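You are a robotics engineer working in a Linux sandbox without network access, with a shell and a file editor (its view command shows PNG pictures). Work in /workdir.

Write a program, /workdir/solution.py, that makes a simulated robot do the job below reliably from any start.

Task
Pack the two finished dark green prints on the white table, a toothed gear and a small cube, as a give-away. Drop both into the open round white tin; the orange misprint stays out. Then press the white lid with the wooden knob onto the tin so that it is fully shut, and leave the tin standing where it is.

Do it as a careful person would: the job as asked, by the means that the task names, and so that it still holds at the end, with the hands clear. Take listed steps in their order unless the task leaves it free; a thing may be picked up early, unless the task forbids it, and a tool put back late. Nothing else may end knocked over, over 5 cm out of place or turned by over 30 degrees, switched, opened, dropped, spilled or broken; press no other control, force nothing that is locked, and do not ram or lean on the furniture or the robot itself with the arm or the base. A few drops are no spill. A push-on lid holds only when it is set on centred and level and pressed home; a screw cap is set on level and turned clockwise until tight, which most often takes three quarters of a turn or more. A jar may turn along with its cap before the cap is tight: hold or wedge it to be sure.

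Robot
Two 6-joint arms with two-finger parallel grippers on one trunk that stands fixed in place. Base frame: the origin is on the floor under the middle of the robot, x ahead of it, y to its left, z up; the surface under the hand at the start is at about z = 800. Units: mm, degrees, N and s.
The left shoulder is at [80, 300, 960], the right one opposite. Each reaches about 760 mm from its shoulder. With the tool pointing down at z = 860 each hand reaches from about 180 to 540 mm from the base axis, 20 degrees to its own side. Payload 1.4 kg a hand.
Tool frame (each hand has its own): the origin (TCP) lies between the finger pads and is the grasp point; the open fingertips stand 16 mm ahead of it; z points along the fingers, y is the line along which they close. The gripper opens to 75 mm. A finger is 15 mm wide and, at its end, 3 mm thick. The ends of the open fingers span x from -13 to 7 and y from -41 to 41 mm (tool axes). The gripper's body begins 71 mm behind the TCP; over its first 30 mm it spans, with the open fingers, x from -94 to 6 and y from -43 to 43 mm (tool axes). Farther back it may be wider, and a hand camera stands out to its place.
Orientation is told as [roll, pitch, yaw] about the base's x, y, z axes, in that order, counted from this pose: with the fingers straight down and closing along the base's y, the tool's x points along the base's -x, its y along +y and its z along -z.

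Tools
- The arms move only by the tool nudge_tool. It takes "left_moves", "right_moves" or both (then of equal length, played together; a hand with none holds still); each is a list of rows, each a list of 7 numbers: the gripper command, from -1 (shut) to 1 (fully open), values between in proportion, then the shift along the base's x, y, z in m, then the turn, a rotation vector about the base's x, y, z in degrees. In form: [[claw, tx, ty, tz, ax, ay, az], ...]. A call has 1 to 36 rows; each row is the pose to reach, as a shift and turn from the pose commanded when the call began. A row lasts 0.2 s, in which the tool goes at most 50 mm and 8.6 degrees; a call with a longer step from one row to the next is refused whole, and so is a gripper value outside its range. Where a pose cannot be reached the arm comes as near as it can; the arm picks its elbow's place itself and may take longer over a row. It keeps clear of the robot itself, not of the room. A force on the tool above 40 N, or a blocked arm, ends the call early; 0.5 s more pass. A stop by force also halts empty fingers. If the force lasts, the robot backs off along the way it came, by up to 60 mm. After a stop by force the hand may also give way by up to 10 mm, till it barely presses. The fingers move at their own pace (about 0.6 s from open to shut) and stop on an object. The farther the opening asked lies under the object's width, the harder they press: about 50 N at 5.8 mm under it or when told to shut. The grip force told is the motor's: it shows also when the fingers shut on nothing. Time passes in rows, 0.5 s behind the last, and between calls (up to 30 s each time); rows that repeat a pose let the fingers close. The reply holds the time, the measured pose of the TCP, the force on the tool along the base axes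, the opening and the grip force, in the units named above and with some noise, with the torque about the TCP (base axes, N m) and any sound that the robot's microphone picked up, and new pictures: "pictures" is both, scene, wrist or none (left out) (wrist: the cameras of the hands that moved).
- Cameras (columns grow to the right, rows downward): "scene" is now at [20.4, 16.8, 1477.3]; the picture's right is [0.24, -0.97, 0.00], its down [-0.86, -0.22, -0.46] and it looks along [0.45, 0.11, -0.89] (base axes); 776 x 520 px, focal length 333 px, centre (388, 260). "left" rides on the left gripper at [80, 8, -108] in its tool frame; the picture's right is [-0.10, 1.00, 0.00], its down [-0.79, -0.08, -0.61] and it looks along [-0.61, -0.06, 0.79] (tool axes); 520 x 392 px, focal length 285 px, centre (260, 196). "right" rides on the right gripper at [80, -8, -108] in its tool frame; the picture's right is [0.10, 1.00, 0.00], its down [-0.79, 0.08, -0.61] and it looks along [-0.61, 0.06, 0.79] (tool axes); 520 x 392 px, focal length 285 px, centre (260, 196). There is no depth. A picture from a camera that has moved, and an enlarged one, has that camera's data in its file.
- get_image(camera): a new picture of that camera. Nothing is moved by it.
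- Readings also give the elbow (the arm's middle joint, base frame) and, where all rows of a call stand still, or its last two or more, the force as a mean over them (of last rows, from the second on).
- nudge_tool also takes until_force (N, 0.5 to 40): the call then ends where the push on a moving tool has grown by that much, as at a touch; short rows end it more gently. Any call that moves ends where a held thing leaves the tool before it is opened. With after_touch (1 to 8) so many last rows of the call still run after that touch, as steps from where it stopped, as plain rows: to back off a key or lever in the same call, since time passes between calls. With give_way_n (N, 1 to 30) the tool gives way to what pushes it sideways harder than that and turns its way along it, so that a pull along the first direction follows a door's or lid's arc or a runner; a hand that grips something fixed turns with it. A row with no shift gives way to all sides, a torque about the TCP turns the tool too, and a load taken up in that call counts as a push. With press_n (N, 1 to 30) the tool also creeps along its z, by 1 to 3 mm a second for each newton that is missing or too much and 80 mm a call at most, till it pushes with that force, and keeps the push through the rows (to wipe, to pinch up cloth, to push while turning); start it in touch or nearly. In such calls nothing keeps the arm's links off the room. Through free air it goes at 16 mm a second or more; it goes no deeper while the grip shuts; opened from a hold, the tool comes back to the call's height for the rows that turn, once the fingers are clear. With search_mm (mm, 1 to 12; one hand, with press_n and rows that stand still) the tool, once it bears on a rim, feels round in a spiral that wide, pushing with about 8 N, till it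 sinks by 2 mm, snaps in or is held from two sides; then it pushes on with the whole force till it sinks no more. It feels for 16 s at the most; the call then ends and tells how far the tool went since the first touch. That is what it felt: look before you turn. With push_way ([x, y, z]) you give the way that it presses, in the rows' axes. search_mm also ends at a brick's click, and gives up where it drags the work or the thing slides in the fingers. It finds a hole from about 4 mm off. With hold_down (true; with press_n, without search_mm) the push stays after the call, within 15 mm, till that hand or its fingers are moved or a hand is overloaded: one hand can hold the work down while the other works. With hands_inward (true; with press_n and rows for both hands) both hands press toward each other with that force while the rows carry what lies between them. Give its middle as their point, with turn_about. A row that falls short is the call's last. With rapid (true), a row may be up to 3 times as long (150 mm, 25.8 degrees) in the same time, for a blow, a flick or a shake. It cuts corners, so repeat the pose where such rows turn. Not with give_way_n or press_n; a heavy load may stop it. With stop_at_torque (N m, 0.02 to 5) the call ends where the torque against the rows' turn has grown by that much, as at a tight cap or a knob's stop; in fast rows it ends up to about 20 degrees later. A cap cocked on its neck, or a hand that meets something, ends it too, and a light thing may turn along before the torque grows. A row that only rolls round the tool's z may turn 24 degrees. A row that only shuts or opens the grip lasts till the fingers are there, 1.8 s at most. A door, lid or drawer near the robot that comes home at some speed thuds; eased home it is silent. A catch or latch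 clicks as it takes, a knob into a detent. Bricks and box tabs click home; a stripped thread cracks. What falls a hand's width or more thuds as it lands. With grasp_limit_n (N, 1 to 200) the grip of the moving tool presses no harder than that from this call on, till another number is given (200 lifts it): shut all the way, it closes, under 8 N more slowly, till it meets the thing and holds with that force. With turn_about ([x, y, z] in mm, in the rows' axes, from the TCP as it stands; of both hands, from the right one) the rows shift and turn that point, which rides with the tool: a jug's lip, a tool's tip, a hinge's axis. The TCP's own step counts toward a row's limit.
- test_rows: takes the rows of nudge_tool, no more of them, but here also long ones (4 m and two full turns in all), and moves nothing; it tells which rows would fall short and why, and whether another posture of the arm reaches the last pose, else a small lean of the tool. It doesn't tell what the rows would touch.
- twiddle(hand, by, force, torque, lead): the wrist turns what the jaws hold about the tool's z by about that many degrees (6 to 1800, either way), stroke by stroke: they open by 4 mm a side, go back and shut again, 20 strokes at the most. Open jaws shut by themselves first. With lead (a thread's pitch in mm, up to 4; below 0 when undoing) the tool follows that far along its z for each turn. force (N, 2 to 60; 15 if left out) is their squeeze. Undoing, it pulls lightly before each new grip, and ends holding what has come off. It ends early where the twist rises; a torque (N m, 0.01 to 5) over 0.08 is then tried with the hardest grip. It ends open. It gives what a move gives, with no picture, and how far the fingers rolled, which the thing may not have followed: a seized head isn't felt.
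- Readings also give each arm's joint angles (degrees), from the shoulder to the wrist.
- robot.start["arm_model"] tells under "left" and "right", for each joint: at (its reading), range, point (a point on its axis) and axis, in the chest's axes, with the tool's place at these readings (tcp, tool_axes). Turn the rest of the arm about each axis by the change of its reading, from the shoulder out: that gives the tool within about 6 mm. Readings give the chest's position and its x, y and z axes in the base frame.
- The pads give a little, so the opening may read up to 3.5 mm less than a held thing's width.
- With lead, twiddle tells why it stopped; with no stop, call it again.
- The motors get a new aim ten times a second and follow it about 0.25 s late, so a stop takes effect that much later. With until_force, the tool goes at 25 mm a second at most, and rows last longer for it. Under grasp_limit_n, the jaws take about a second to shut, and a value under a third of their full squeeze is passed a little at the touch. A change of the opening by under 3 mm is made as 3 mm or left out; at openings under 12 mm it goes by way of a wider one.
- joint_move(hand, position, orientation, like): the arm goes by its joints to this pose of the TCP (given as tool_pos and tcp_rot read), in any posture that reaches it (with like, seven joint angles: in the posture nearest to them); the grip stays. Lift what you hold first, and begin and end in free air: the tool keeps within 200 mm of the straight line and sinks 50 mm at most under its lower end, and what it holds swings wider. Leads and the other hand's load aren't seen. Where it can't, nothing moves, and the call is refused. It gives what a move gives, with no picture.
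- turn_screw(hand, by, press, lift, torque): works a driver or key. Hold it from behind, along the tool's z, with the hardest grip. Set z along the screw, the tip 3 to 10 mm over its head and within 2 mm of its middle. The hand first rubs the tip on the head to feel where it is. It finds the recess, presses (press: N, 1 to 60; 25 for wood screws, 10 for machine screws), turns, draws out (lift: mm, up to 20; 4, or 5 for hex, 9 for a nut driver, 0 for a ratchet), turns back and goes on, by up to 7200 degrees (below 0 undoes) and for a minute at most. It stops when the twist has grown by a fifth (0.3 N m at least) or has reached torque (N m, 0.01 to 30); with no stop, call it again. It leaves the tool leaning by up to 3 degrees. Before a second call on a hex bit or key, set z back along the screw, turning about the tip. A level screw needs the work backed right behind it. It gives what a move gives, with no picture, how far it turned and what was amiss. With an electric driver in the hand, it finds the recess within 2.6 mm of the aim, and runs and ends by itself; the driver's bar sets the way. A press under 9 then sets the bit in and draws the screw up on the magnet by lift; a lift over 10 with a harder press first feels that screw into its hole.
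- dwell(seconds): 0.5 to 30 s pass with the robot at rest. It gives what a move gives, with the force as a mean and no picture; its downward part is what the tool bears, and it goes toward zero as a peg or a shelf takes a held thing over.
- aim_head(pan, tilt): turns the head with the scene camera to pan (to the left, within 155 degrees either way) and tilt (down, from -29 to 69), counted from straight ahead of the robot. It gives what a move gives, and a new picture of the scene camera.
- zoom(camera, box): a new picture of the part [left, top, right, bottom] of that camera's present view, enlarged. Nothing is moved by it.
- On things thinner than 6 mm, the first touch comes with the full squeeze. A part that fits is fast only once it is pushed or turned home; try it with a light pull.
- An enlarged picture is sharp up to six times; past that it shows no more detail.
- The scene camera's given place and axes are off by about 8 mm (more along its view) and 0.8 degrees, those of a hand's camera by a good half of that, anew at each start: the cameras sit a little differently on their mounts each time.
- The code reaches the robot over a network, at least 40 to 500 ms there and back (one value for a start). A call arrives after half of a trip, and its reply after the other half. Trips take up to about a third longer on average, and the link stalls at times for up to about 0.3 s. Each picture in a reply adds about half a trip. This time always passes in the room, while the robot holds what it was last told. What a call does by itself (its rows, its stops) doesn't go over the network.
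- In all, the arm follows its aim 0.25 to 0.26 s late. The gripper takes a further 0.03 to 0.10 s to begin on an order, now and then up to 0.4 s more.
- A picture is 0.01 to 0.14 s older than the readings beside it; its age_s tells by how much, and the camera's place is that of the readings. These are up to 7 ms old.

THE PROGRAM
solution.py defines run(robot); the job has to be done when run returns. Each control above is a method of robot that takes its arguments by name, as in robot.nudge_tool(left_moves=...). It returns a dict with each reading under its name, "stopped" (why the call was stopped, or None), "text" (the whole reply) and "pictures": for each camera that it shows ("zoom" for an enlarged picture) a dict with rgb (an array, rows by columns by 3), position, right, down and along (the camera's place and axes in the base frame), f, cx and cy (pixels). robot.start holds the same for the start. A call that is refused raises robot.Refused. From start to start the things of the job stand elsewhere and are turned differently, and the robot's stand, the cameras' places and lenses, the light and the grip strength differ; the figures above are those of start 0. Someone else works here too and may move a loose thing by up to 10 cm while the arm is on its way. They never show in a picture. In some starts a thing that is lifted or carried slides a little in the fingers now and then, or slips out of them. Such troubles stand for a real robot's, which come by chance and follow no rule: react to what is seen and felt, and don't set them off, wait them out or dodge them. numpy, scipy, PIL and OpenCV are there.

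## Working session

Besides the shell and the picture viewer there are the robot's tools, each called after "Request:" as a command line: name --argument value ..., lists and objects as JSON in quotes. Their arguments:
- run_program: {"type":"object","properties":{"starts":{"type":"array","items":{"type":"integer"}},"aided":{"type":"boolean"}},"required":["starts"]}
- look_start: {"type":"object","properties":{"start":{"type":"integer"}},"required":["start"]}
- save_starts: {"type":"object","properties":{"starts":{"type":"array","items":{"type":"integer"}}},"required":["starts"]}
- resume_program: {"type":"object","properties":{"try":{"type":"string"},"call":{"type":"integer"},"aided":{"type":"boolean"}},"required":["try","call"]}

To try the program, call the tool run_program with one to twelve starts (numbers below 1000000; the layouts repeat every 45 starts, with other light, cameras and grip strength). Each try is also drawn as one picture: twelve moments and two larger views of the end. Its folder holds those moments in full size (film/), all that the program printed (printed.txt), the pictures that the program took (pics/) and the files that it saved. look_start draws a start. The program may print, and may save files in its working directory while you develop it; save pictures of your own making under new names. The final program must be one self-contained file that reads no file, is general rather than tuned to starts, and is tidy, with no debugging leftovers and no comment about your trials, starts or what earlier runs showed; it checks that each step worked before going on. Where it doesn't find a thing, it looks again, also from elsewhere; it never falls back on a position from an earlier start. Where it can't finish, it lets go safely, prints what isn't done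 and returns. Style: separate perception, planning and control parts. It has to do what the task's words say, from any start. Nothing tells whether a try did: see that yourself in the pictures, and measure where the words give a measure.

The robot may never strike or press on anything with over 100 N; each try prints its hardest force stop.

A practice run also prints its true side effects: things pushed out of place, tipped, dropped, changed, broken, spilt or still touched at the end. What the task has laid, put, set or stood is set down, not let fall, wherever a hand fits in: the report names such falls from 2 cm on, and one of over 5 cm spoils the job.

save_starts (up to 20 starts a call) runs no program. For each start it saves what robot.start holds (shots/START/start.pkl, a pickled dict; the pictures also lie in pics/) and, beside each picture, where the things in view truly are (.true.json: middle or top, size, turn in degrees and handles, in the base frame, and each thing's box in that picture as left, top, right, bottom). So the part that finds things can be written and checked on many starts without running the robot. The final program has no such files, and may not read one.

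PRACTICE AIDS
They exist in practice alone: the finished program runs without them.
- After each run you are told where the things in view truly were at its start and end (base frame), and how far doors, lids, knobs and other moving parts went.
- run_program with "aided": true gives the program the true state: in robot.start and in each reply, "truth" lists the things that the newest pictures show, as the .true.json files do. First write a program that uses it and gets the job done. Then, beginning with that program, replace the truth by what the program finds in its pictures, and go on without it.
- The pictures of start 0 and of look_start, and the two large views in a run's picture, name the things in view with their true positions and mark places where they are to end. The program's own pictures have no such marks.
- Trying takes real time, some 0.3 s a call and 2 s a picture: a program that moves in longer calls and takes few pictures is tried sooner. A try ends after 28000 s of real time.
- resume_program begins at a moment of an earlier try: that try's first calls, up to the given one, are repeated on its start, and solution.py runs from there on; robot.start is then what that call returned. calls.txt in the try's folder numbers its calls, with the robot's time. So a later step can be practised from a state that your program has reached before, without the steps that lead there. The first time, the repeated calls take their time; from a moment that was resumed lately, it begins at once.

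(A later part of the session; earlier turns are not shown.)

```bash
cd /workdir && cat src/d_control.py
```

```text
# =============================================================================
# Control
# =============================================================================

JOINT_PLAY = np.array([0.13, 0.6, 0.38, 0.25, 0.2, 0.24])     # degrees that friction holds back
JOINT_STIFFNESS = np.array([1400.0, 1400.0, 1400.0, 175.0, 175.0, 175.0])     # N mm a degree
MOST_LAG = 9.0                                                # more counts as a blocked arm
SIDEWAYS_RUN_UP = np.array([0.8, 0.0, 0.0, 0.0, 1.2, 1.2])
FAST, SLOW, CREEP = 170.0, 60.0, 20.0                         # mm a second

# Standard deviations of a thing's pose: from afar, over it, and once that hand has seen it.
WIDE = np.array([24, 24, 24, 3, 3, 1])
ROUGH = np.array([16, 16, 8, 3, 3, 30])
CLOSE = np.array([4, 4, 4, 2, 2, 10])

PRINTS = ("gear", "cube")
TABLE_MIDDLE = np.array([490.0, 20.0, TABLE_Z])
MOST_ROUNDS = 14


class Trouble(Exception):
    """A step did not work out. The job goes on from a new look at the table."""


class Link:
    """The robot with its latest readings."""

    def __init__(self, robot):
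        self.robot = robot
        self.readings = dict(robot.start)
        self.snapped = False            # the lid was heard to snap on, and not to pop off since

    def call(self, control, **arguments):
        try:
            reply = getattr(self.robot, control)(**arguments)
        except self.robot.Refused as refusal:
            raise Trouble(f"{control} was refused: {refusal}") from refusal
        self.readings.update(reply)
        heard = " ".join(line for line in reply["text"].splitlines() if line.startswith("heard"))
        if "snap" in heard or "pop" in heard:
            self.snapped = heard.rfind("snap") > heard.rfind("pop")
        return reply

    def zoom(self, camera, box):
        return self.call("zoom", camera=camera, box=box)["pictures"]["zoom"]


class Head:
    """The head with the scene camera."""

    def __init__(self, link):
        self.link = link
        self.camera = self.aim = None

    def turn_to(self, pan, tilt):
        if (pan, tilt) != self.aim:
            reply = self.link.call("aim_head", pan=pan, tilt=tilt)
            self.camera, self.aim = Camera(reply["pictures"]["scene"]), (pan, tilt)

    def look(self, point, radius):
        return View(self.link.zoom("scene", self.camera.box(point, radius)))


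class Arm:
    """An arm with its gripper and camera.

    The joints are soft and stick, so each trails its command by a lag. Moves
    take up that lag where a joint reverses, and pushes are made by adding to it.
    """

    def __init__(self, link, side):
        self.link, self.side = link, side
        self.lag = np.zeros(6)
        self.opening = MAX_OPENING
        self.holds = None               # the kind of thing in the fingers
        self.held = None                # and its pose in the tool frame
        self.camera = Camera(link.readings["pictures"][side])
        self.camera.pose = self.pose.inverse() @ self.camera.pose
        self.mount = None

    @property
    def pose(self):
        angles = self.link.readings[f"{self.side}_tcp_rot"]
        return Pose(self.link.readings[f"{self.side}_tool_pos"],
                    Rotation.from_euler("xyz", angles, degrees=True).as_matrix() @ TOOL_DOWN)

    @property
    def joints(self):
        return inverse_kinematics(self.side, self.pose)[0]

    @property
    def width(self):
        return self.link.readings[f"{self.side}_gripper_width"]

    def joint_path(self, start, goal, speed):
        return np.array([inverse_kinematics(self.side, pose)[0]
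                         for pose in path(self.side, start, goal, speed)])

    def play(self, commands):
        """Run through joint commands, a row each. Raises Trouble at a stop or a lost load."""
        start = forward_kinematics(self.side, self.joints + self.lag)
        steps = [start.step_to(forward_kinematics(self.side, joints)) for joints in commands]
        rows = [[2 * self.opening / MAX_OPENING - 1, *(step[:3] / 1000).tolist(), *step[3:].tolist()]
                for step in steps + steps[-1:]]
        stopped = self.link.call("nudge_tool", **{f"{self.side}_moves": rows})["stopped"]
        self.lag = np.zeros(6) if stopped else commands[-1] - self.joints
        if self.holds and self.width < KINDS[self.holds].widths[0]:
            lost, self.holds = self.holds, None
            raise Trouble(f"the {lost} is not in the fingers")
        if stopped:
            raise Trouble(f"the {self.side} arm was stopped: {stopped}")

    def move(self, goal, speed=FAST):
        first = joints = self.joints
        lag, commands = self.lag, []
        for ahead in self.joint_path(self.pose, goal, speed):
            lag = np.clip(lag + 3 * (ahead - joints),
                          np.minimum(lag, -JOINT_PLAY), np.maximum(lag, JOINT_PLAY))
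            commands.append(ahead + lag)
            joints = ahead
        self.play(commands)
        travelled = np.minimum(np.abs(self.joints - first) / 10, 0.6)
        self.lag += travelled * (np.clip(lag, -JOINT_PLAY, JOINT_PLAY) - self.lag)

    def settle(self, goal, tolerance, speed=SLOW):
        """Move, and make up for what is missing; returns the distance that is left."""
        for _ in range(3):
            self.move(goal, speed)
            miss = self.pose.step_to(goal)
            if np.linalg.norm(miss[:3]) < tolerance and np.linalg.norm(miss[3:]) < tolerance:
                break
        return np.linalg.norm(miss[:3])

    def come_down(self, goal):
        """Reach a pose by the same run-up every time, so that friction acts alike every time."""
        top = goal.shifted(UP * 30)
        up, down = self.joint_path(self.pose, top, SLOW), self.joint_path(top, goal, CREEP)
        aside = np.concatenate([np.linspace(0, 1, len(up)) ** 2,
                                np.maximum(np.linspace(1, -0.7, len(down)), 0)])
        self.play(np.vstack([up, down]) + self.lag + np.outer(aside, SIDEWAYS_RUN_UP))

    def sink(self, depth):
        """Go on straight down; returns by how much the hand was held back."""
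        goal = self.pose.shifted(-UP * depth)
        self.play(self.joint_path(self.pose, goal, CREEP) + self.lag)
        return self.pose.position[2] - goal.position[2]

    def bear(self, pose, force):
        """Push straight down at a pose with about this force; False if that is too much."""
        joints = inverse_kinematics(self.side, pose)[0]
        heights = np.array([forward_kinematics(self.side, joints + change).position[2]
                            for change in np.vstack([np.zeros(6), 0.01 * np.eye(6)])])
        give = force * np.degrees(heights[0] - heights[1:]) / 0.01 / JOINT_STIFFNESS
        command = joints + give + np.clip(4 * give, -JOINT_PLAY, JOINT_PLAY)
        if np.abs(command - self.joints).max() > MOST_LAG:
            return False
        start = self.joints + self.lag
        self.play(np.linspace(start, command, 4 + int(np.abs(command - start).max()))[1:])
        return True

    def open_to(self, opening):
        self.opening, self.holds = min(opening, MAX_OPENING), None
        self.play([self.joints + self.lag] * 3)

    def shut_on(self, kind, thing):
        self.opening, self.holds, self.held = 0.0, kind, self.pose.inverse() @ thing
        self.play([self.joints + self.lag] * 4)
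        if self.width > KINDS[kind].widths[1]:
            self.open_to(self.width + 12)
            raise Trouble(f"the fingers shut on something other than the {kind}")

    def rise(self):
        """Go up to where the way is free."""
        below = KINDS[self.holds].tip_height if self.holds else 0.0
        self.move(hover_over(self.pose, angle_between(self.pose.axis, -UP), below), SLOW)

    def park(self):
        if self.pose.position[2] < 940:
            self.rise()
        if np.linalg.norm(self.pose.step_to(parking_pose(self.side))) > 15:
            self.move(parking_pose(self.side))

    def calibrate(self):
        """Find how the camera truly sits, from the image of the open fingers."""
        if self.mount is None:
            picture = self.link.zoom(self.side, self.camera.box(UP * 5, 50))
            self.mount = camera_mount(picture, self.pose, self.width)

    def look(self, point, radius):
        box = self.camera.box(self.pose.inverse().apply(point), radius)
        view = View(self.link.zoom(self.side, box), self.mount or Pose())
        view.hide_gripper(self.pose, self.width)
        if self.holds in PRINTS:
            view.hide((self.pose @ self.held).apply(SHAPES[self.holds][0].points), margin=5.0)
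        return view


def found(seen, kind):
    if seen is None or seen.support < LEAST_SUPPORT[kind]:
        raise Trouble(f"the {kind} is not where it was")
    return seen.pose


class LidGauge:
    """Measures how the lid lies over the rim: from the hand that holds it, and from the side."""

    def __init__(self, holder, watcher, tin):
        self.holder, self.watcher = holder, watcher
        self.tin_from_above = self.tin_from_side = Pose(tin.position)
        self.first = True

    def from_above(self):
        lid = self.holder.pose @ self.holder.held
        view = self.holder.look(lid.position - UP * 15, 110 if self.first else 85)
        lid = found(fit(view, "lid", lid, (4, 4, 4, 4, 4, 1), reach=9.0), "lid")
        self.holder.held = self.holder.pose.inverse() @ lid
        view.hide(lid.apply(LID_BODY.points))
        self.tin_from_above = tin = found(
            sight(view, "tin", self.tin_from_above, ROUGH if self.first else CLOSE), "tin")
        return over_rim(lid, tin), view.ray(view.project(lid.position))

    def from_side(self, expected):
        tin = self.tin_from_side
        if self.first:
            tin = found(sight(self.watcher.look(tin.apply(UP * 40), 130), "tin", tin, WIDE), "tin")
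        view = self.watcher.look(tin.apply(UP * 58), 78)
        lid = Pose(tin.apply(UP * TIN_HEIGHT), turn_onto(UP, tin.axis)) @ expected
        lid = found(fit(view, "lid", lid, (4, 4, 4, 3, 3, 1), reach=10.0, shape=[LID_BODY]), "lid")
        view.hide(lid.apply(LID_BODY.points), margin=1.0)
        self.tin_from_side = tin = found(fit(view, "tin", tin, (3, 3, 1, 0.5, 0.5, 1), reach=8.0), "tin")
        return over_rim(lid, tin), view.ray(view.project(lid.position))

    def read(self):
        above, line_above = self.from_above()
        side, line_side = self.from_side(above)
        self.first = False
        return Pose(triangulate([above.position, side.position], [line_above, line_side]), side.axes)


class Job:
    """Packs the prints and shuts the tin, with a new look at the table before every step."""

    def __init__(self, robot):
        self.link = Link(robot)
        self.head = Head(self.link)
        self.arms = {side: Arm(self.link, side) for side in SHOULDERS}
        self.layout = None
        self.packed = set()
        self.shut = False

    def holder(self):
        return next((arm for arm in self.arms.values() if arm.holds), None)

    def other(self, arm):
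        return next(other for other in self.arms.values() if other is not arm)

    def step(self):
        """Look at the table and do the next thing."""
        self.survey()
        kind = next((kind for kind in PRINTS if kind not in self.packed), "lid")
        arm = self.holder() or self.take(kind)
        if arm.holds == "lid":
            self.cover(arm)
        else:
            self.drop(arm)

    # --- Looking ------------------------------------------------------------------

    def missing(self):
        accounted = {*self.layout.things, *self.packed, *(arm.holds for arm in self.arms.values())}
        return [kind for kind in KINDS if kind not in accounted]

    def survey(self):
        for arm in sorted(self.arms.values(), key=lambda arm: arm.pose.position[2], reverse=True):
            arm.park()
        self.layout = Layout({}, [])
        for pan, tilt in ((0, 55), (25, 50), (-25, 60)):
            self.head.turn_to(pan, tilt)
            self.scan(self.head)
            if not self.missing():
                break
        self.packed -= set(self.layout.things)
        if self.missing():
            raise Trouble(f"the {self.missing()[0]} is not to be seen")

    def scan(self, eye):
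        """Add to the layout what the head or a hand finds on the table."""
        things = self.layout.things
        view = eye.look(TABLE_MIDDLE, 350)
        if not things:
            self.layout.clutter = np.reshape(find_clutter(view), (-1, 4))
        lid = find_lid(view)
        tin = find_tin_under(view, lid.pose) if lid and on_tin(lid.pose) else find_tin(view)
        sightings = [lid, tin]
        if tin:
            view.hide(tin.pose.apply(TIN_RIM.points))
        sightings += [identify_print(eye.look(place, 50), place) for place in green_places(view)]
        for seen in sorted(filter(None, sightings), key=lambda seen: -seen.support):
            things.setdefault(seen.kind, seen.pose)

    def locate(self, arm, kind, spread):
        """Find a thing with a hand's camera, and move the whole layout along with it."""
        prior = self.layout.things[kind]
        middle = prior.apply(UP * KINDS[kind].height / 2)
        view = arm.look(middle, 1.3 * KINDS[kind].radius + 3 * spread[0] + 10)
        pose = found(sight(view, kind, prior, spread), kind)
        self.layout = self.layout.shifted(pose.position - prior.position)
        self.layout.things[kind] = pose
        return pose

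    # --- Taking and setting down ------------------------------------------------------

    def take(self, kind):
        grip = plan_taking(kind, self.layout)
        if grip is None:
            raise Trouble(f"no grip on the {kind} is within reach")
        arm = self.arms[grip.side]
        arm.opening = KINDS[kind].opening if arm.mount else MAX_OPENING
        arm.move(grip.hover)
        arm.calibrate()
        arm.opening = KINDS[kind].opening
        for spread in (ROUGH, CLOSE, CLOSE, CLOSE):
            thing = self.locate(arm, kind, spread)
            obstacles = self.layout.obstacles(but=kind)
            leans = (grip.lean,) if kind == "lid" else LEANS
            last, grip = grip, plan_grip(arm.side, kind, thing, obstacles, leans, like=grip)[0]
            if grip is None:
                raise Trouble(f"no grip on the {kind} is within reach")
            if spread is CLOSE and np.linalg.norm(last.pose.step_to(grip.pose)) < 5:
                break
            if spread is ROUGH or (grip.heading, grip.lean) != (last.heading, last.lean):
                arm.move(grip.hover)
            way = grip.hover.position - grip.pose.position
            above = KINDS[kind].height - KINDS[kind].tip_height + 8
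            arm.settle(grip.pose.shifted(way * above / way[2]), 3.0)
            if not in_sight(arm.pose, thing.apply(UP * 10), obstacles):
                break
        arm.settle(grip.pose, 2.0)
        arm.shut_on(kind, thing)
        del self.layout.things[kind]
        arm.move(grip.hover, SLOW)
        return arm

    def set_down(self, arm):
        """Stand what a hand holds on a free spot of the table."""
        reach = plan_setting_down(arm.side, arm.holds, arm.held, self.layout)
        if reach is None:
            raise Trouble(f"there is no room to set the {arm.holds} down")
        arm.move(reach.hover)
        arm.move(reach.pose.shifted(UP * 15), SLOW)
        held_back = 0.0
        while held_back < 5 and arm.pose.position[2] > reach.pose.position[2] - 25:
            held_back += arm.sink(6)
        arm.bear(arm.pose, 0)
        arm.open_to(KINDS[arm.holds].opening)
        arm.move(reach.hover, SLOW)

    # --- Dropping a print into the tin ------------------------------------------------

    def drop(self, arm):
        kind, freeing = arm.holds, arm.width + 9
        filled = sum(KINDS[inside].height for inside in self.packed)
        deepest = TIN_HEIGHT - filled - KINDS[kind].tip_height - 9
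        reach = None
        for spread in (None, ROUGH, CLOSE):
            if reach:
                arm.move(reach.hover)
                self.locate(arm, "tin", spread)
            tin = self.layout.things["tin"]
            reach = plan_drop(arm.side, tin, freeing, deepest, self.layout.obstacles(but="tin"))[0]
            if reach is None:
                return self.set_down(arm)
        goal = levelled(arm.pose, reach.pose, tin.axis)
        hover = goal.shifted(reach.hover.position - reach.pose.position)
        arm.settle(hover, 3.0)
        if arm.settle(goal, 4.0) > 10:
            raise Trouble("the hand does not get down into the tin")
        arm.open_to(freeing)
        self.packed.add(kind)
        arm.move(hover, SLOW)

    # --- Shutting the tin -------------------------------------------------------------

    def cover(self, arm):
        tin = self.layout.things["tin"]
        rim = Pose(tin.position + UP * TIN_HEIGHT)
        reach = plan_placing(arm.side, arm.held, rim)[0]
        if reach is None:
            return self.set_down(arm)
        arm.move(reach.hover)
        watcher = self.other(arm)
        watcher.move(plan_watch(watcher.side, rim.position, reach.heading))
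        gauge = LidGauge(arm, watcher, tin)
        for _ in range(4):
            gap = self.centre_lid(arm, gauge)
            if arm.sink(gap + 7) < 3.5 and arm.sink(LID_OVERLAP - 7) < 5:
                break
            arm.move(arm.pose.shifted(UP * 20), SLOW)
        else:
            raise Trouble("the lid does not go over the rim")
        self.press_lid(arm)
        arm.open_to(KINDS["lid"].opening)
        arm.rise()
        lid = gauge.from_side(Pose(-UP * LID_OVERLAP))[0]
        self.shut = (self.link.snapped and abs(lid.position[2] + LID_OVERLAP) < 3
                     and angle_between(lid.axis, UP) < 3)
        if not self.shut:
            raise Trouble("the lid is not fully shut")

    def centre_lid(self, arm, gauge):
        """Bring the lid level and centred close over the rim; returns the gap that is left."""
        lid = gauge.read()
        for attempt in range(8):
            foot = (arm.pose @ arm.held).position
            gap = 10.0 if np.hypot(*lid.position[:2]) > 6 or angle_between(lid.axis, UP) > 3 else 4.0
            goal = Pose(foot + UP * gap - lid.position, turn_onto(lid.axis, UP)) @ arm.pose.shifted(-foot)
            if reach_margin(arm.side, goal) < 0:
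                raise Trouble("the lid cannot be held level over the tin")
            if attempt == 0:
                arm.move(goal.shifted(UP * 4), SLOW)
            for _ in range(2):
                arm.come_down(goal)
                if level_distance(arm.pose.position, goal.position) < 0.6:
                    break
            lid = gauge.read()
            if (np.hypot(*lid.position[:2]) < 0.6 + 0.1 * attempt and lid.position[2] < 7
                    and angle_between(lid.axis, UP) < 1 + 0.15 * attempt):
                break
        return lid.position[2]

    def press_lid(self, arm):
        """Press harder and harder until the lid snaps home, then take the load off."""
        seat = arm.pose
        for force in range(2, 31):
            if self.link.snapped or not arm.bear(seat, force):
                break
        arm.bear(arm.pose, 0)

    # --- The end ----------------------------------------------------------------------

    def finish(self):
        """Let go of what is still held, take the hands clear and tell what is not done."""
        try:
            if self.holder():
                self.set_down(self.holder())
            for arm in sorted(self.arms.values(), key=lambda arm: arm.pose.position[2], reverse=True):
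                arm.park()
        except Trouble as trouble:
            print(f"While letting go: {trouble}.")
        undone = [f"the {kind} is not in the tin" for kind in PRINTS if kind not in self.packed]
        undone += [] if self.shut else ["the tin is not shut"]
        print(f"Not done: {', '.join(undone)}." if undone else "Both prints are packed and the tin is shut.")


def levelled(tool, goal, upright):
    """Where the tool must go for a goal seen by its camera, to which `upright` looks upright."""
    way = turn_onto(upright, UP) @ (goal.position - tool.position)
    return Pose(tool.position + way, goal.axes)


def run(robot):
    job = Job(robot)
    for _ in range(MOST_ROUNDS):
        try:
            job.step()
        except Trouble as trouble:
            print(f"Trying again: {trouble}.")
        if job.shut:
            break
    job.finish()
```

```bash
cd /workdir && cat dev/hook.py dev/lib.py dev/v_sight.py; ls
```

```text
# ---- dev hook ----
import pickle as _pk, traceback as _tb, sys as _sys
np.set_printoptions(suppress=True, precision=1, linewidth=200)
_LOG=[]; _NAMES={'gear':'printed gear','cube':'test block','tin':'gift tin','lid':'lid'}; _TR={}; _ST={}
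def _out(*a):
    with open('out.txt','a') as f: f.write(' '.join(map(str,a))+'\n')
def _pack(r):
    r=dict(r); r['pictures']={k:{**p,'rgb':cv2.imencode('.png',p['rgb'])[1]} for k,p in r.get('pictures',{}).items()}; return r
def _true(kind):
    t=_TR.get(_NAMES[kind])
    return None if t is None else np.array([*t['centre'][:2],t['foot_top_z'][0]])
_call=Link.call
def _logged(self,control,**a):
    _ST['link']=self
    r=_call(self,control,**a)
    for t in r.get('truth',[]): _TR[t['name']]=t
    fr=_sys._getframe(1); names=[]
    while fr and len(names)<6: names.append(fr.f_code.co_name); fr=fr.f_back
    _LOG.append(dict(type='call',control=control,args=a,reply=_pack({**{k:v for k,v in self.readings.items() if k!='pictures'},'pictures':r.get('pictures',{})}),stack=names,truth=dict(_TR)))
    _ST['n']=_ST.get('n',0)+1
    heard=[l for l in r['text'].splitlines() if l.startswith('heard')]
    if heard or r.get('stopped'): _out('  !! call',_ST['n'],heard,r.get('stopped'))
    return r
Link.call=_logged
_move=Arm.move
def _m(self,goal,speed=FAST):
    p0=self.pose; l0=self.lag.copy(); j0=self.joints
    try: _move(self,goal,speed)
    finally:
        _LOG.append(dict(type='move',side=self.side,j0=j0,l0=l0,goal=inverse_kinematics(self.side,goal)[0],j1=self.joints))
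        _out('  #%d'%_ST['n'],_sys._getframe(1).f_code.co_name,self.side,'d %.0f'%np.linalg.norm(goal.position-p0.position),'at',self.pose.position,'miss',self.pose.step_to(goal),'F',self.link.readings[self.side+'_contact_force'],'w',self.width)
Arm.move=_m
_sight=sight
def sight(view,kind,prior,spread):
    s=_sight(view,kind,prior,spread); t=_true(kind)
    _LOG.append(dict(type='sight',kind=kind,prior=(prior.position,prior.axes),spread=spread,cam=(view.pose.position,view.pose.axes),hidden=cv2.imencode('.png',view.hidden)[1],seen=s and (s.pose.position,s.pose.axes,s.support,s.visible)))
    _out('#%d sight'%_ST['n'],kind,'NONE' if s is None else 'sup %.2f vis %.2f pos %s step %s tilt %s'%(s.support,s.visible,s.pose.position,prior.step_to(s.pose),turn_vector(turn_onto(UP,s.pose.axis))[:2]),'' if t is None or s is None else 'err %s'%(s.pose.position-t))
    return s
def _wrap(cls,name,after):
    f=getattr(cls,name)
    def g(self,*a,**k):
        r=f(self,*a,**k); after(self,r,*a); return r
    setattr(cls,name,g)
_wrap(Job,'survey',lambda s,r,*a:_out('#%d survey'%_ST['n'],{k:(p.position[:2],None if _true(k) is None else p.position[:2]-_true(k)[:2]) for k,p in s.layout.things.items()},len(s.layout.clutter)))
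_wrap(Arm,'calibrate',lambda s,r:_out('#%d mount'%_ST['n'],s.side,s.mount and Pose().step_to(s.mount)))
_wrap(Arm,'shut_on',lambda s,r,k,t:_out('#%d shut'%_ST['n'],k,s.width,'true',_true(k)))
_wrap(Arm,'bear',lambda s,r,p,f:_out('  #%d bear'%_ST['n'],f,r,'miss',s.pose.step_to(p),'F',s.link.readings[s.side+'_contact_force'],'lid',_true('lid'),_TR.get('lid',{}).get('tilt'),'tin',_true('tin')))
def _rel():
    if _true('lid') is None or _true('tin') is None: return ''
    return 'true %s tilt %s'%(np.array(_TR['lid']['centre'])-_TR['gift tin']['centre']-UP*52,_TR['lid']['tilt'])
_f=lambda p:'%s t%s'%(np.array2string(p.position,precision=2),turn_vector(turn_onto(UP,p.axis))[:2])
_wrap(LidGauge,'from_above',lambda s,r:_out('   above',_f(r[0])))
_wrap(LidGauge,'from_side',lambda s,r,e:_out('   side ',_f(r[0])))
_wrap(LidGauge,'read',lambda s,r:_out('#%d GAUGE'%_ST['n'],_f(r),_rel()))
_wrap(Arm,'come_down',lambda s,r,g:_out('  #%d come_down'%_ST['n'],'miss',s.pose.step_to(g),'elbow %.0f'%s.joints[2]))
_sink=Arm.sink
def _sk(s,d):
    p=s.pose; r=_sink(s,d); _out('  #%d sink %.1f'%(_ST['n'],d),'moved',p.step_to(s.pose),_rel(),'tin',_true('tin')); return r
Arm.sink=_sk
_fit=fit
def fit(view,kind,prior,spread,start=None,reach=5.0,shape=None):
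    s=_fit(view,kind,prior,spread,start,reach,shape); fn=_sys._getframe(1).f_code.co_name
    if fn in('from_side','from_above'):
        _LOG.append(dict(type='sight',kind=kind+'_'+fn[5:],prior=(prior.position,prior.axes),spread=spread,cam=(view.pose.position,view.pose.axes),hidden=cv2.imencode('.png',view.hidden)[1],seen=(s.pose.position,s.pose.axes,s.support,s.visible)))
        _out('     fit',kind,fn,'%.2f %.2f'%(s.support,s.visible),prior.step_to(s.pose))
    return s
_pt=plan_taking
def plan_taking(kind,layout):
    g=_pt(kind,layout); _out('PLAN',kind,g and (g.side,round(g.heading),g.lean),'true',_true(kind)); return g
_print=print
def print(*a): _print(*a); _out('PRINT',*a)
_run=run
def run(robot):
    _LOG.append(dict(type='start',reply=_pack(robot.start)))
    for t in robot.start.get('truth',[]): _TR[t['name']]=t
    try: _run(robot)
    except Exception: _out(_tb.format_exc()); _print(_tb.format_exc()[-300:])
    finally: _pk.dump(_LOG,open('log.pkl','wb'))
import sys,json,pickle,glob,os,time
exec(open('/workdir/src/a_geometry.py').read()+open('/workdir/src/b_perception.py').read())
np.set_printoptions(suppress=True,precision=2,linewidth=170)
def toolpose(r,h): return Pose(r[h+'_tool_pos'],Rotation.from_euler('xyz',r[h+'_tcp_rot'],degrees=True).as_matrix()@TOOL_DOWN)
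def draw(pic,view,shape,pose,im=None,k=2,col=(255,0,0)):
    if im is None:
        im=cv2.resize(pic['rgb'],None,fx=k,fy=k,interpolation=cv2.INTER_CUBIC)
        hid=cv2.resize(view.hidden,None,fx=k,fy=k,interpolation=cv2.INTER_NEAREST)>0
        im[hid,2]=np.minimum(im[hid,2].astype(int)+50,255)
    for part in shape:
        P,n=outline(view,part,pose)
        for u in view.project(P): cv2.circle(im,tuple(int(x) for x in np.clip(u*k,-9999,9999)),1,col,-1)
    return im
def tune(cases,make,theta,sig,rounds=4,reach=4.0,first=None):
    """cases: [view, prior, spread, pose]"""
    theta=np.array(theta,float); th0=theta.copy(); sig=np.array(sig,float)
    for it in range(rounds):
        H=np.diag(1/sig**2); g=-(theta-th0)/sig**2; sups=[]
        shape=make(theta)
        for c in cases:
            view,prior,spread,pose=c[:4]; spread=np.array(spread,float)
            s=fit(view,'x',prior,spread,pose,reach=(first if first and it==0 else reach),shape=shape); c[3]=pose=s.pose; sups.append(s.support)
            if s.support<0.25: continue
            sc=view.scale(pose.position); tol=max(.8,.35*sc)*1.5
            mv,off,w=edge_constraints(view,shape,pose,int(max(3,2*sc)))
            m=w*np.exp(-.5*(off/tol)**2); k=m.argmax(1); r=off[np.arange(len(k)),k]; m=m.max(1)/tol**2
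            B=[]
            for j in range(len(theta)):
                t=theta.copy(); t[j]+=.02; col=[]
                for a,b in zip(shape,make(t)):
                    P,n=outline(view,a,pose); uv=view.project(P); ok=view.shows(uv)
                    col.append(((view.project(outline(view,b,pose)[0])-uv)*n).sum(1)[ok]/.02)
                B.append(np.concatenate(col))
            B=np.clip(np.array(B).T,-50*sc,50*sc); A=mv*spread; dr=prior.step_to(pose)/spread
            Haa=A.T@(A*m[:,None])+np.eye(6); Hab=A.T@(B*m[:,None]); ga=A.T@(m*r)-dr
            K=np.linalg.solve(Haa,Hab); H+=B.T@(B*m[:,None])-Hab.T@K; g+=B.T@(m*r)-K.T@ga
        theta+=np.linalg.solve(H,g)
        print(it,theta,'+-',np.sqrt(np.diag(np.linalg.inv(H))),'sup',np.percentile(sups,[0,10,50,90]))
    return theta
NAMES={'gear':'printed gear','cube':'test block','tin':'gift tin','lid':'lid'}
def unpack(p): return {**p,'rgb':cv2.imdecode(p['rgb'],1)}
def load(run): return pickle.load(open(f'/workdir/runs/{run}/log.pkl','rb'))
def truepose(truth,kind):
    t=truth.get(NAMES[kind])
    return t and Pose([*t['centre'][:2],t['foot_top_z'][0]],turn(UP*t['yaw']))
def sights(pattern,kinds):
    for d in sorted(glob.glob('/workdir/runs/'+pattern)):
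        run=os.path.basename(d)
        if not os.path.exists(d+'/log.pkl'): continue
        n=0
        for e in load(run):
            if e['type']=='call':
                n+=1
                if 'zoom' in e['reply']['pictures']: last=e
            if e['type']=='sight' and e['kind'] in kinds:
                pic=unpack(last['reply']['pictures']['zoom']); v=View(pic); v.pose=Pose(*e['cam']); v.hidden=cv2.imdecode(e['hidden'],0)
                yield dict(run=run,n=n,pic=pic,view=v,kind=e['kind'],prior=Pose(*e['prior']),spread=np.array(e['spread']),seen=e['seen'] and Pose(*e['seen'][:2]),support=e['seen'] and e['seen'][2],true=truepose(last['truth'],e['kind'].split('_')[0]),call=last,side=last['args']['camera'])
def crop(im,view,point,r,k=2,size=260):
    c=view.project(point)*k; h=r*view.scale(point)*k
    M=np.array([[size/2/h,0,size/2-c[0]*size/2/h],[0,size/2/h,size/2-c[1]*size/2/h]])
    return cv2.warpAffine(im,M,(size,size),flags=cv2.INTER_LINEAR)
def sheet(ims,cols,out,labels=None):
    ims=[i.copy() for i in ims]
    for i,l in zip(ims,labels or []): cv2.putText(i,l,(3,13),0,0.42,(0,0,255),1)
    while len(ims)%cols: ims.append(np.zeros_like(ims[0]))
    cv2.imwrite(out,np.vstack([np.hstack(ims[i:i+cols]) for i in range(0,len(ims),cols)])[...,::-1])
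exec(open('/workdir/dev/lib.py').read())
pat,kind,r,cols,size,mx=sys.argv[1],sys.argv[2],float(sys.argv[3]),int(sys.argv[4]),int(sys.argv[5]),int(sys.argv[6])
ims=[];L=[]
for c in sights(pat,[kind]):
    p=c['seen'] or c['prior']; v=c['view']
    pic=dict(c['pic']); pic['rgb']=np.clip(255*(pic['rgb']/255.)**0.65,0,255).astype(np.uint8)
    ims.append(crop(draw(pic,v,SHAPES[kind],p),v,p.apply(SHAPES[kind][-1].points.mean(0)*(0.5 if kind=='lid' else 1)),r,size=size)); L.append(f"{c['run'][9:]}#{c['n']} {c['support'] or 0:.2f}")
sheet(ims[:mx],cols,'/tmp/s.png',L)
build.sh
dev
pics
runs
shots
solution.py
src
start0
```

Request:
run_program --starts '[0,2,6,32]' --aided true

```text
start 0: the program ran to its end; ended at 703 s after 298 calls; force stops 0; side effects: none; picture: runs/011_start0/film.png
truly, at the start (base frame, mm): printed gear middle [382.0, 347.0, 805.0], turned 19.0 degrees; gift tin middle [477.0, -11.0, 830.0], turned -15.0 degrees; test block middle [599.0, 91.0, 810.0], turned 126.0 degrees; misprinted test block middle [499.0, 320.0, 807.0], turned 90.0 degrees; lid middle [440.0, -160.0, 822.0], turned 90.0 degrees
truly, at the end (base frame, mm): printed gear middle [481.0, -13.0, 809.0], turned -40.0 degrees; gift tin middle [478.0, -9.0, 830.0], turned -16.0 degrees; test block middle [473.0, -5.0, 825.0], turned 141.0 degrees; misprinted test block middle [499.0, 320.0, 807.0], turned 90.0 degrees; lid middle [320.0, 50.0, 822.0], turned 123.0 degrees
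Trying again: the lid is not where it was.
Trying again: the lid is not where it was.
Trying again: the lid is not where it was.
Trying again: the lid is not where it was.
Trying again: the lid is not where it was.
Trying again: the lid is not where it was.
Trying again: the lid is not where it was.
Trying again: the lid is not where it was.
Trying again: the lid is not where it was.
Trying again: the tin is not where it was.
Trying again: the tin is not where it was.
Trying again: the tin is not where it was.
Not done: the tin is not shut.

start 2: the program ran to its end; ended at 202 s after 91 calls; force stops 0; side effects: none; picture: runs/011_start2/film.png
truly, at the start (base frame, mm): printed gear middle [359.0, 95.0, 805.0], turned -154.0 degrees; gift tin middle [475.0, 38.0, 830.0], turned 91.0 degrees; test block middle [501.0, 112.0, 810.0], turned -137.0 degrees; misprinted test block middle [422.0, 262.0, 807.0], turned 90.0 degrees; lid middle [490.0, -160.0, 822.0], turned 90.0 degrees
truly, at the end (base frame, mm): gift tin middle [475.0, 37.0, 830.0], turned 91.0 degrees; test block middle [472.0, 41.0, 825.0], turned -112.0 degrees; misprinted test block middle [422.0, 262.0, 807.0], turned 90.0 degrees; lid middle [475.0, 37.0, 868.0], turned 112.0 degrees
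Trying again: the lid is not where it was.
Both prints are packed and the tin is shut.

start 6: the program ran to its end; ended at 161 s after 81 calls; force stops 0; side effects: none; picture: runs/011_start6/film.png
truly, at the start (base frame, mm): printed gear middle [438.0, 110.0, 805.0], turned -152.0 degrees; gift tin middle [422.0, -84.0, 830.0], turned 10.0 degrees; test block middle [563.0, 11.0, 810.0], turned -23.0 degrees; misprinted test block middle [440.0, 262.0, 807.0], turned 90.0 degrees; lid middle [540.0, -160.0, 822.0], turned 90.0 degrees
truly, at the end (base frame, mm): printed gear middle [430.0, -94.0, 809.0], turned -168.0 degrees; gift tin middle [422.0, -85.0, 830.0], turned 10.0 degrees; test block middle [424.0, -86.0, 825.0], turned -49.0 degrees; misprinted test block middle [440.0, 262.0, 807.0], turned 90.0 degrees; lid middle [422.0, -85.0, 868.0], turned 105.0 degrees
Both prints are packed and the tin is shut.

start 32: the program ran to its end; ended at 208 s after 103 calls; force stops 0; side effects: none; picture: runs/011_start32/film.png
truly, at the start (base frame, mm): printed gear middle [366.0, 27.0, 805.0], turned 95.0 degrees; gift tin middle [312.0, -116.0, 830.0], turned 15.0 degrees; test block middle [513.0, 35.0, 810.0], turned -30.0 degrees; misprinted test block middle [384.0, 262.0, 807.0], turned 90.0 degrees; lid middle [440.0, -160.0, 822.0], turned 90.0 degrees
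truly, at the end (base frame, mm): gift tin middle [312.0, -117.0, 830.0], turned 14.0 degrees; test block middle [311.0, -116.0, 825.0], turned -68.0 degrees; misprinted test block middle [384.0, 262.0, 807.0], turned 90.0 degrees; lid middle [312.0, -117.0, 868.0], turned 104.0 degrees
Both prints are packed and the tin is shut.
```

```bash
cd /workdir && sed -n '/PLAN lid/,$p' runs/011_start0/out.txt | head -90 | cut -c1-220
```

```text
PLAN lid ('right', 20, 20) true [ 440. -160.  800.]
  #55 take right d 281 at [ 434.2 -164.5  928. ] miss [-0.2  0.6  0.9  0.1 -0.2  0.2] F [-3.3, -2.7, -1.6] w 75.0
#56 mount right [-2.9  3.5 -0.2 -0.3  0.2  0.4]
#57 sight lid sup 0.63 vis 0.73 pos [ 437.8 -159.5  799.2] step [ 0.6  3.2 -0.8 -0.2  1.8  0.9] tilt [-0.2  1.8] err [-2.2  0.5 -0.8]
  #58 take right d 4 at [ 436.6 -161.4  929. ] miss [-0.6  0.9 -0.1  0.   0.2  0. ] F [-6.1, -2.2, -2.3] w 46.1
  #59 settle right d 60 at [ 436.1 -159.9  869.9] miss [-0.1 -0.6 -1.2 -0.   0.  -0. ] F [0.1, -0.6, 1.2] w 46.1
#60 sight lid sup 0.71 vis 0.98 pos [ 438.  -158.5  799.2] step [ 0.2  1.  -0.   0.6 -0.   1.6] tilt [0.3 1.7] err [-2.   1.5 -0.8]
  #61 settle right d 24 at [ 436.4 -159.9  845.8] miss [-0.2 -0.   0.4  0.2  0.3  0. ] F [1.8, 0.3, 2.4] w 46.1
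#62 shut lid 19.5 true [ 439. -158.  800.]
  #63 take right d 84 at [ 434.8 -160.6  925.4] miss [ 1.4  0.7  3.5  0.1 -0.6 -0.1] F [0.2, -0.1, -2.5] w 19.5
  #64 cover right d 154 at [472.7 -12.2 934.7] miss [-1.2  1.  -1.  -0.   0.1 -0.1] F [-3.3, -2.2, -2.0] w 19.5
  #65 cover left d 234 at [335.5 189.2 993.6] miss [ 0.1 -0.6 -1.1  0.2  0.2 -0.2] F [1.4, -0.3, 1.8] w 30.1
     fit lid from_above 0.74 0.78 [ 0.9 -0.2  0.8 -0.9 -0.8  0. ]
#66 sight tin sup 0.80 vis 0.32 pos [472.1 -13.4 800.5] step [-2.  -4.2  1.4 -1.2  2.  -3.1] tilt [-1.1  2.1] err [-3.9 -1.4  0.5]
   above [ 0.94  1.31 28.46] t[ 0.3 -3. ]
#67 sight tin sup 0.75 vis 1.00 pos [491.7 -19.  819.2] step [17.5 -9.7 20.  -0.2 -2.5  0. ] tilt [-0.2 -2.5] err [15.7 -7.  19.2]
     fit lid from_side 0.75 1.00 [-2.5  5.7  1.5 -1.7  0.4  0.1]
     fit tin from_side 0.76 0.73 [-1.4  1.9  1.  -0.4 -0.2 -0.2]
   side  [ 0.2   4.46 29.05] t[-1.  -2.4]
#68 GAUGE [ 1.68  1.86 28.1 ] t[-1.  -2.4] true [ 1.  3. 28.] tilt 2
  #69 centre_lid right d 20 at [472.  -14.3 915.5] miss [ 0.9 -0.5 -0.9  0.3  0.3 -0.1] F [-0.5, -0.3, 1.9] w 19.5
  #70 come_down miss [-0.1 -1.8  2.3 -0.5 -0.5 -0.8] elbow 39
  #71 come_down miss [-0.9  0.3  2.8  0.1 -0.3  0.1] elbow 39
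     fit lid from_above 0.61 0.80 [ 0.3  0.5 -0.2 -0.3  0.4  0.2]
#72 sight tin sup 0.44 vis 0.35 pos [472.  -14.6 792. ] step [-0.2 -1.1 -8.6  3.3 -3.3 -1.6] tilt [ 2.2 -1.3] err [-4.  -2.6 -8. ]
   above [5.12 5.04 9.54] t[-2.5  3.4]
     fit lid from_side 0.72 1.00 [-7.3 -0.1 -8.1  2.5 -3.   0.2]
     fit tin from_side 0.72 0.28 [-1.5  2.2  1.6 -0.2  0.1 -0.1]
   side  [-1.24  2.59  0.08] t[0.2 0.3]
#73 GAUGE [2.39 4.7  3.93] t[0.2 0.3] true [-1.  2.  0.] tilt 1
  #74 come_down miss [ 2.   0.7  0.4  0.3 -0.3  0.2] elbow 43
  #75 come_down miss [-1.2 -1.   0.5 -0.2  0.2 -0.3] elbow 42
     fit lid from_above 0.59 0.80 [-0.9 -0.8  0.3  0.1 -0.2 -0.1]
#76 sight tin sup 0.42 vis 0.33 pos [473.8 -14.7 785.9] step [ 1.9 -0.1 -6.1  1.9 -4.  -7.6] tilt [ 3.6 -5.7] err [ -3.2  -3.7 -14.1]
   above [ 7.35  2.97 15.32] t[-3.8  7.2]
     fit lid from_side 0.27 1.00 [-7.1 -5.6  4.9  2.5 -6.   0. ]
PRINT Trying again: the lid is not where it was.
  #78 park left d 235 at [320.7 419.6 948.9] miss [-0.7  0.4  1.1  0.3 -0.1 -0. ] F [-3.6, -2.6, -2.6] w 30.1
  #79 rise right d 35 at [473.2 -19.3 943.1] miss [-0.7  0.4 -0.8  0.1  0.2  0.1] F [-6.5, -4.2, -2.7] w 19.5
  #80 park right d 429 at [ 319.8 -419.4  950.9] miss [ 0.2 -0.6 -0.9  0.6 -0.  -0.2] F [4.7, 0.5, 1.0] w 19.5
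#81 survey {'tin': (array([475.4, -13.3]), array([-1.6, -2.3]))} 46
  #82 cover right d 432 at [472.  -16.2 933.8] miss [ 1.   0.6 -0.1 -0.5 -0.4  0.2] F [-2.4, -1.9, -0.7] w 19.5
  #83 cover left d 240 at [337.1 185.6 993.8] miss [-0.2 -1.1 -0.4 -0.2  0.  -0.6] F [1.8, 0.9, 0.2] w 30.1
     fit lid from_above 0.71 0.79 [ 0.4  0.5  0.2  0.1 -0.3  0. ]
#84 sight tin sup 0.78 vis 0.30 pos [473.5 -12.1 805.3] step [-1.9  1.2  5.3  0.5  0.5  2.6] tilt [0.4 0.5] err [-3.5 -1.1  5.3]
   above [ 0.24 -0.2  22.74] t[ 0.1 -0.5]
#85 sight tin sup 0.77 vis 1.00 pos [492.  -20.6 819.9] step [16.6 -7.3 19.9 -0.3 -2.4  0. ] tilt [-0.3 -2.4] err [15.  -9.6 19.9]
     fit lid from_side 0.78 1.00 [-4.6  3.8  6.2 -0.  -1.3  0.1]
     fit tin from_side 0.75 0.73 [-1.3  1.8  1.1 -0.4 -0.4 -0. ]
   side  [-2.3   1.06 27.99] t[ 0.5 -1.4]
#86 GAUGE [-1.22 -1.79 26.53] t[ 0.5 -1.4] true [-2. -2. 27.] tilt 1
  #87 centre_lid right d 19 at [476.  -11.7 918.6] miss [-1.8 -2.2 -3.5 -0.4  0.5 -0.1] F [-1.9, -0.5, -0.1] w 19.5
  #88 come_down miss [-0.2 -2.7  3.  -0.2 -0.3 -0.3] elbow 38
  #89 come_down miss [ 0.3 -0.   3.2  0.3 -0.4  0.1] elbow 38
     fit lid from_above 0.66 0.79 [-0.2 -0.4 -0.   0.   0.2 -0.2]
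#90 sight tin sup 0.42 vis 0.33 pos [474.3 -13.8 799.1] step [ 0.8 -1.7 -6.3  2.7 -5.2  1.1] tilt [ 3.2 -4.6] err [-2.7 -2.8 -0.9]
   above [5.61 5.64 2.7 ] t[-3.4  6.7]
     fit lid from_side 0.73 1.00 [-9.4 -0.  -1.5  3.3 -6.2 -0.1]
     fit tin from_side 0.74 0.28 [-2.1  2.5  1.8 -0.4  0.4 -0.2]
   side  [-2.32  2.75 -0.33] t[0.2 0.1]
#91 GAUGE [1.21 3.23 2.09] t[0.2 0.1] true [-2.  2.  0.] tilt 1
  #92 come_down miss [ 0.2  0.5  1.9 -0.  -0.  -0.1] elbow 40
     fit lid from_above 0.61 0.79 [ 0.3  0.2 -0.  -0.  -0.1 -0.1]
#93 sight tin sup 0.46 vis 0.35 pos [475.5 -13.8 797.4] step [ 1.1  0.1 -1.6  1.1 -3.3 -1.3] tilt [ 4.1 -8. ] err [-1.5 -2.8 -2.6]
   above [7.24 3.2  4.28] t[-4.6 10. ]
     fit lid from_side 0.69 1.00 [-10.4  -4.4  -5.1   4.5  -9.9   0.1]
     fit tin from_side 0.75 0.29 [-0.7  0.6  0.6 -0.4  0.3 -0.3]
   side  [-2.94 -2.18 -1.1 ] t[ 0.4 -0.2]
#94 GAUGE [ 1.15 -0.02  2.94] t[ 0.4 -0.2] true [-3. -1.  0.] tilt 1
  #95 come_down miss [-0.4 -0.7  0.6  0.2  0.   0.1] elbow 39
  #96 come_down miss [ 1.   0.8  0.4 -0.1 -0.5 -0.1] elbow 39
     fit lid from_above 0.64 0.79 [-0.1 -0.  -0.1 -0.   0.  -0.1]
#97 sight tin sup 0.48 vis 0.34 pos [479.7 -12.4 797.1] step [ 4.2  1.4 -0.3  0.6 -3.6 -3.1] tilt [  4.2 -11.8] err [ 1.7 -1.4 -2.9]
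   above [4.9  1.26 6.17] t[-4.9 14.5]
     fit lid from_side 0.38 1.00 [ -8.9  -6.   -6.    2.5 -10.7  -0.1]
     fit tin from_side 0.66 0.33 [ 0.8  0.6  0.1 -0.  -0.2 -0.1]
   side  [-4.93 -5.24  0.34] t[-2.3  4. ]
#98 GAUGE [-1.31 -2.04  4.78] t[-2.3  4. ] true [-7. -2.  1.] tilt 1
  #99 come_down miss [ 1.6  0.6  2.6  0.3 -0.2 -0. ] elbow 50
  #100 come_down miss [-0.8 -0.3 -4.1 -0.3  0.3 -0. ] elbow 50
     fit lid from_above 0.65 0.79 [-0.3 -0.3  0.3  0.1  0.   0.3]
#101 sight tin sup 0.49 vis 0.35 pos [479.2 -12.5 795.4] step [-0.5 -0.1 -1.7 -1.1  0.8  8.1] tilt [  4.7 -10.4] err [ 1.2 -1.5 -4.6]
   above [ 7.78  5.08 16.81] t[-2.6  8.8]
     fit lid from_side 0.31 1.00 [ 2.   1.9 -5.   7.2 -3.2  0. ]
PRINT Trying again: the lid is not where it was.
  #103 park left d 239 at [321.1 418.6 949.4] miss [-1.1  1.4  0.6  0.1  0.   0.1] F [-1.4, -1.8, -1.0] w 30.1
  #104 rise right d 35 at [468.3 -18.8 951.3] miss [-0.   0.6  1.3  0.1  0.1  0. ] F [-5.3, -3.5, -3.0] w 19.5
  #105 park right d 428 at [ 319.5 -419.7  951.8] miss [ 0.5 -0.3 -1.8  0.6  0.1 -0.1] F [3.0, -0.1, 1.2] w 19.5
#106 survey {'tin': (array([476.5, -12.8]), array([-1.5, -1.8]))} 46
  #107 cover right d 434 at [472.6 -15.3 933.5] miss [ 1.5  0.4 -0.1 -0.1 -0.7  0.3] F [-11.5, -7.3, -4.1] w 19.5
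```

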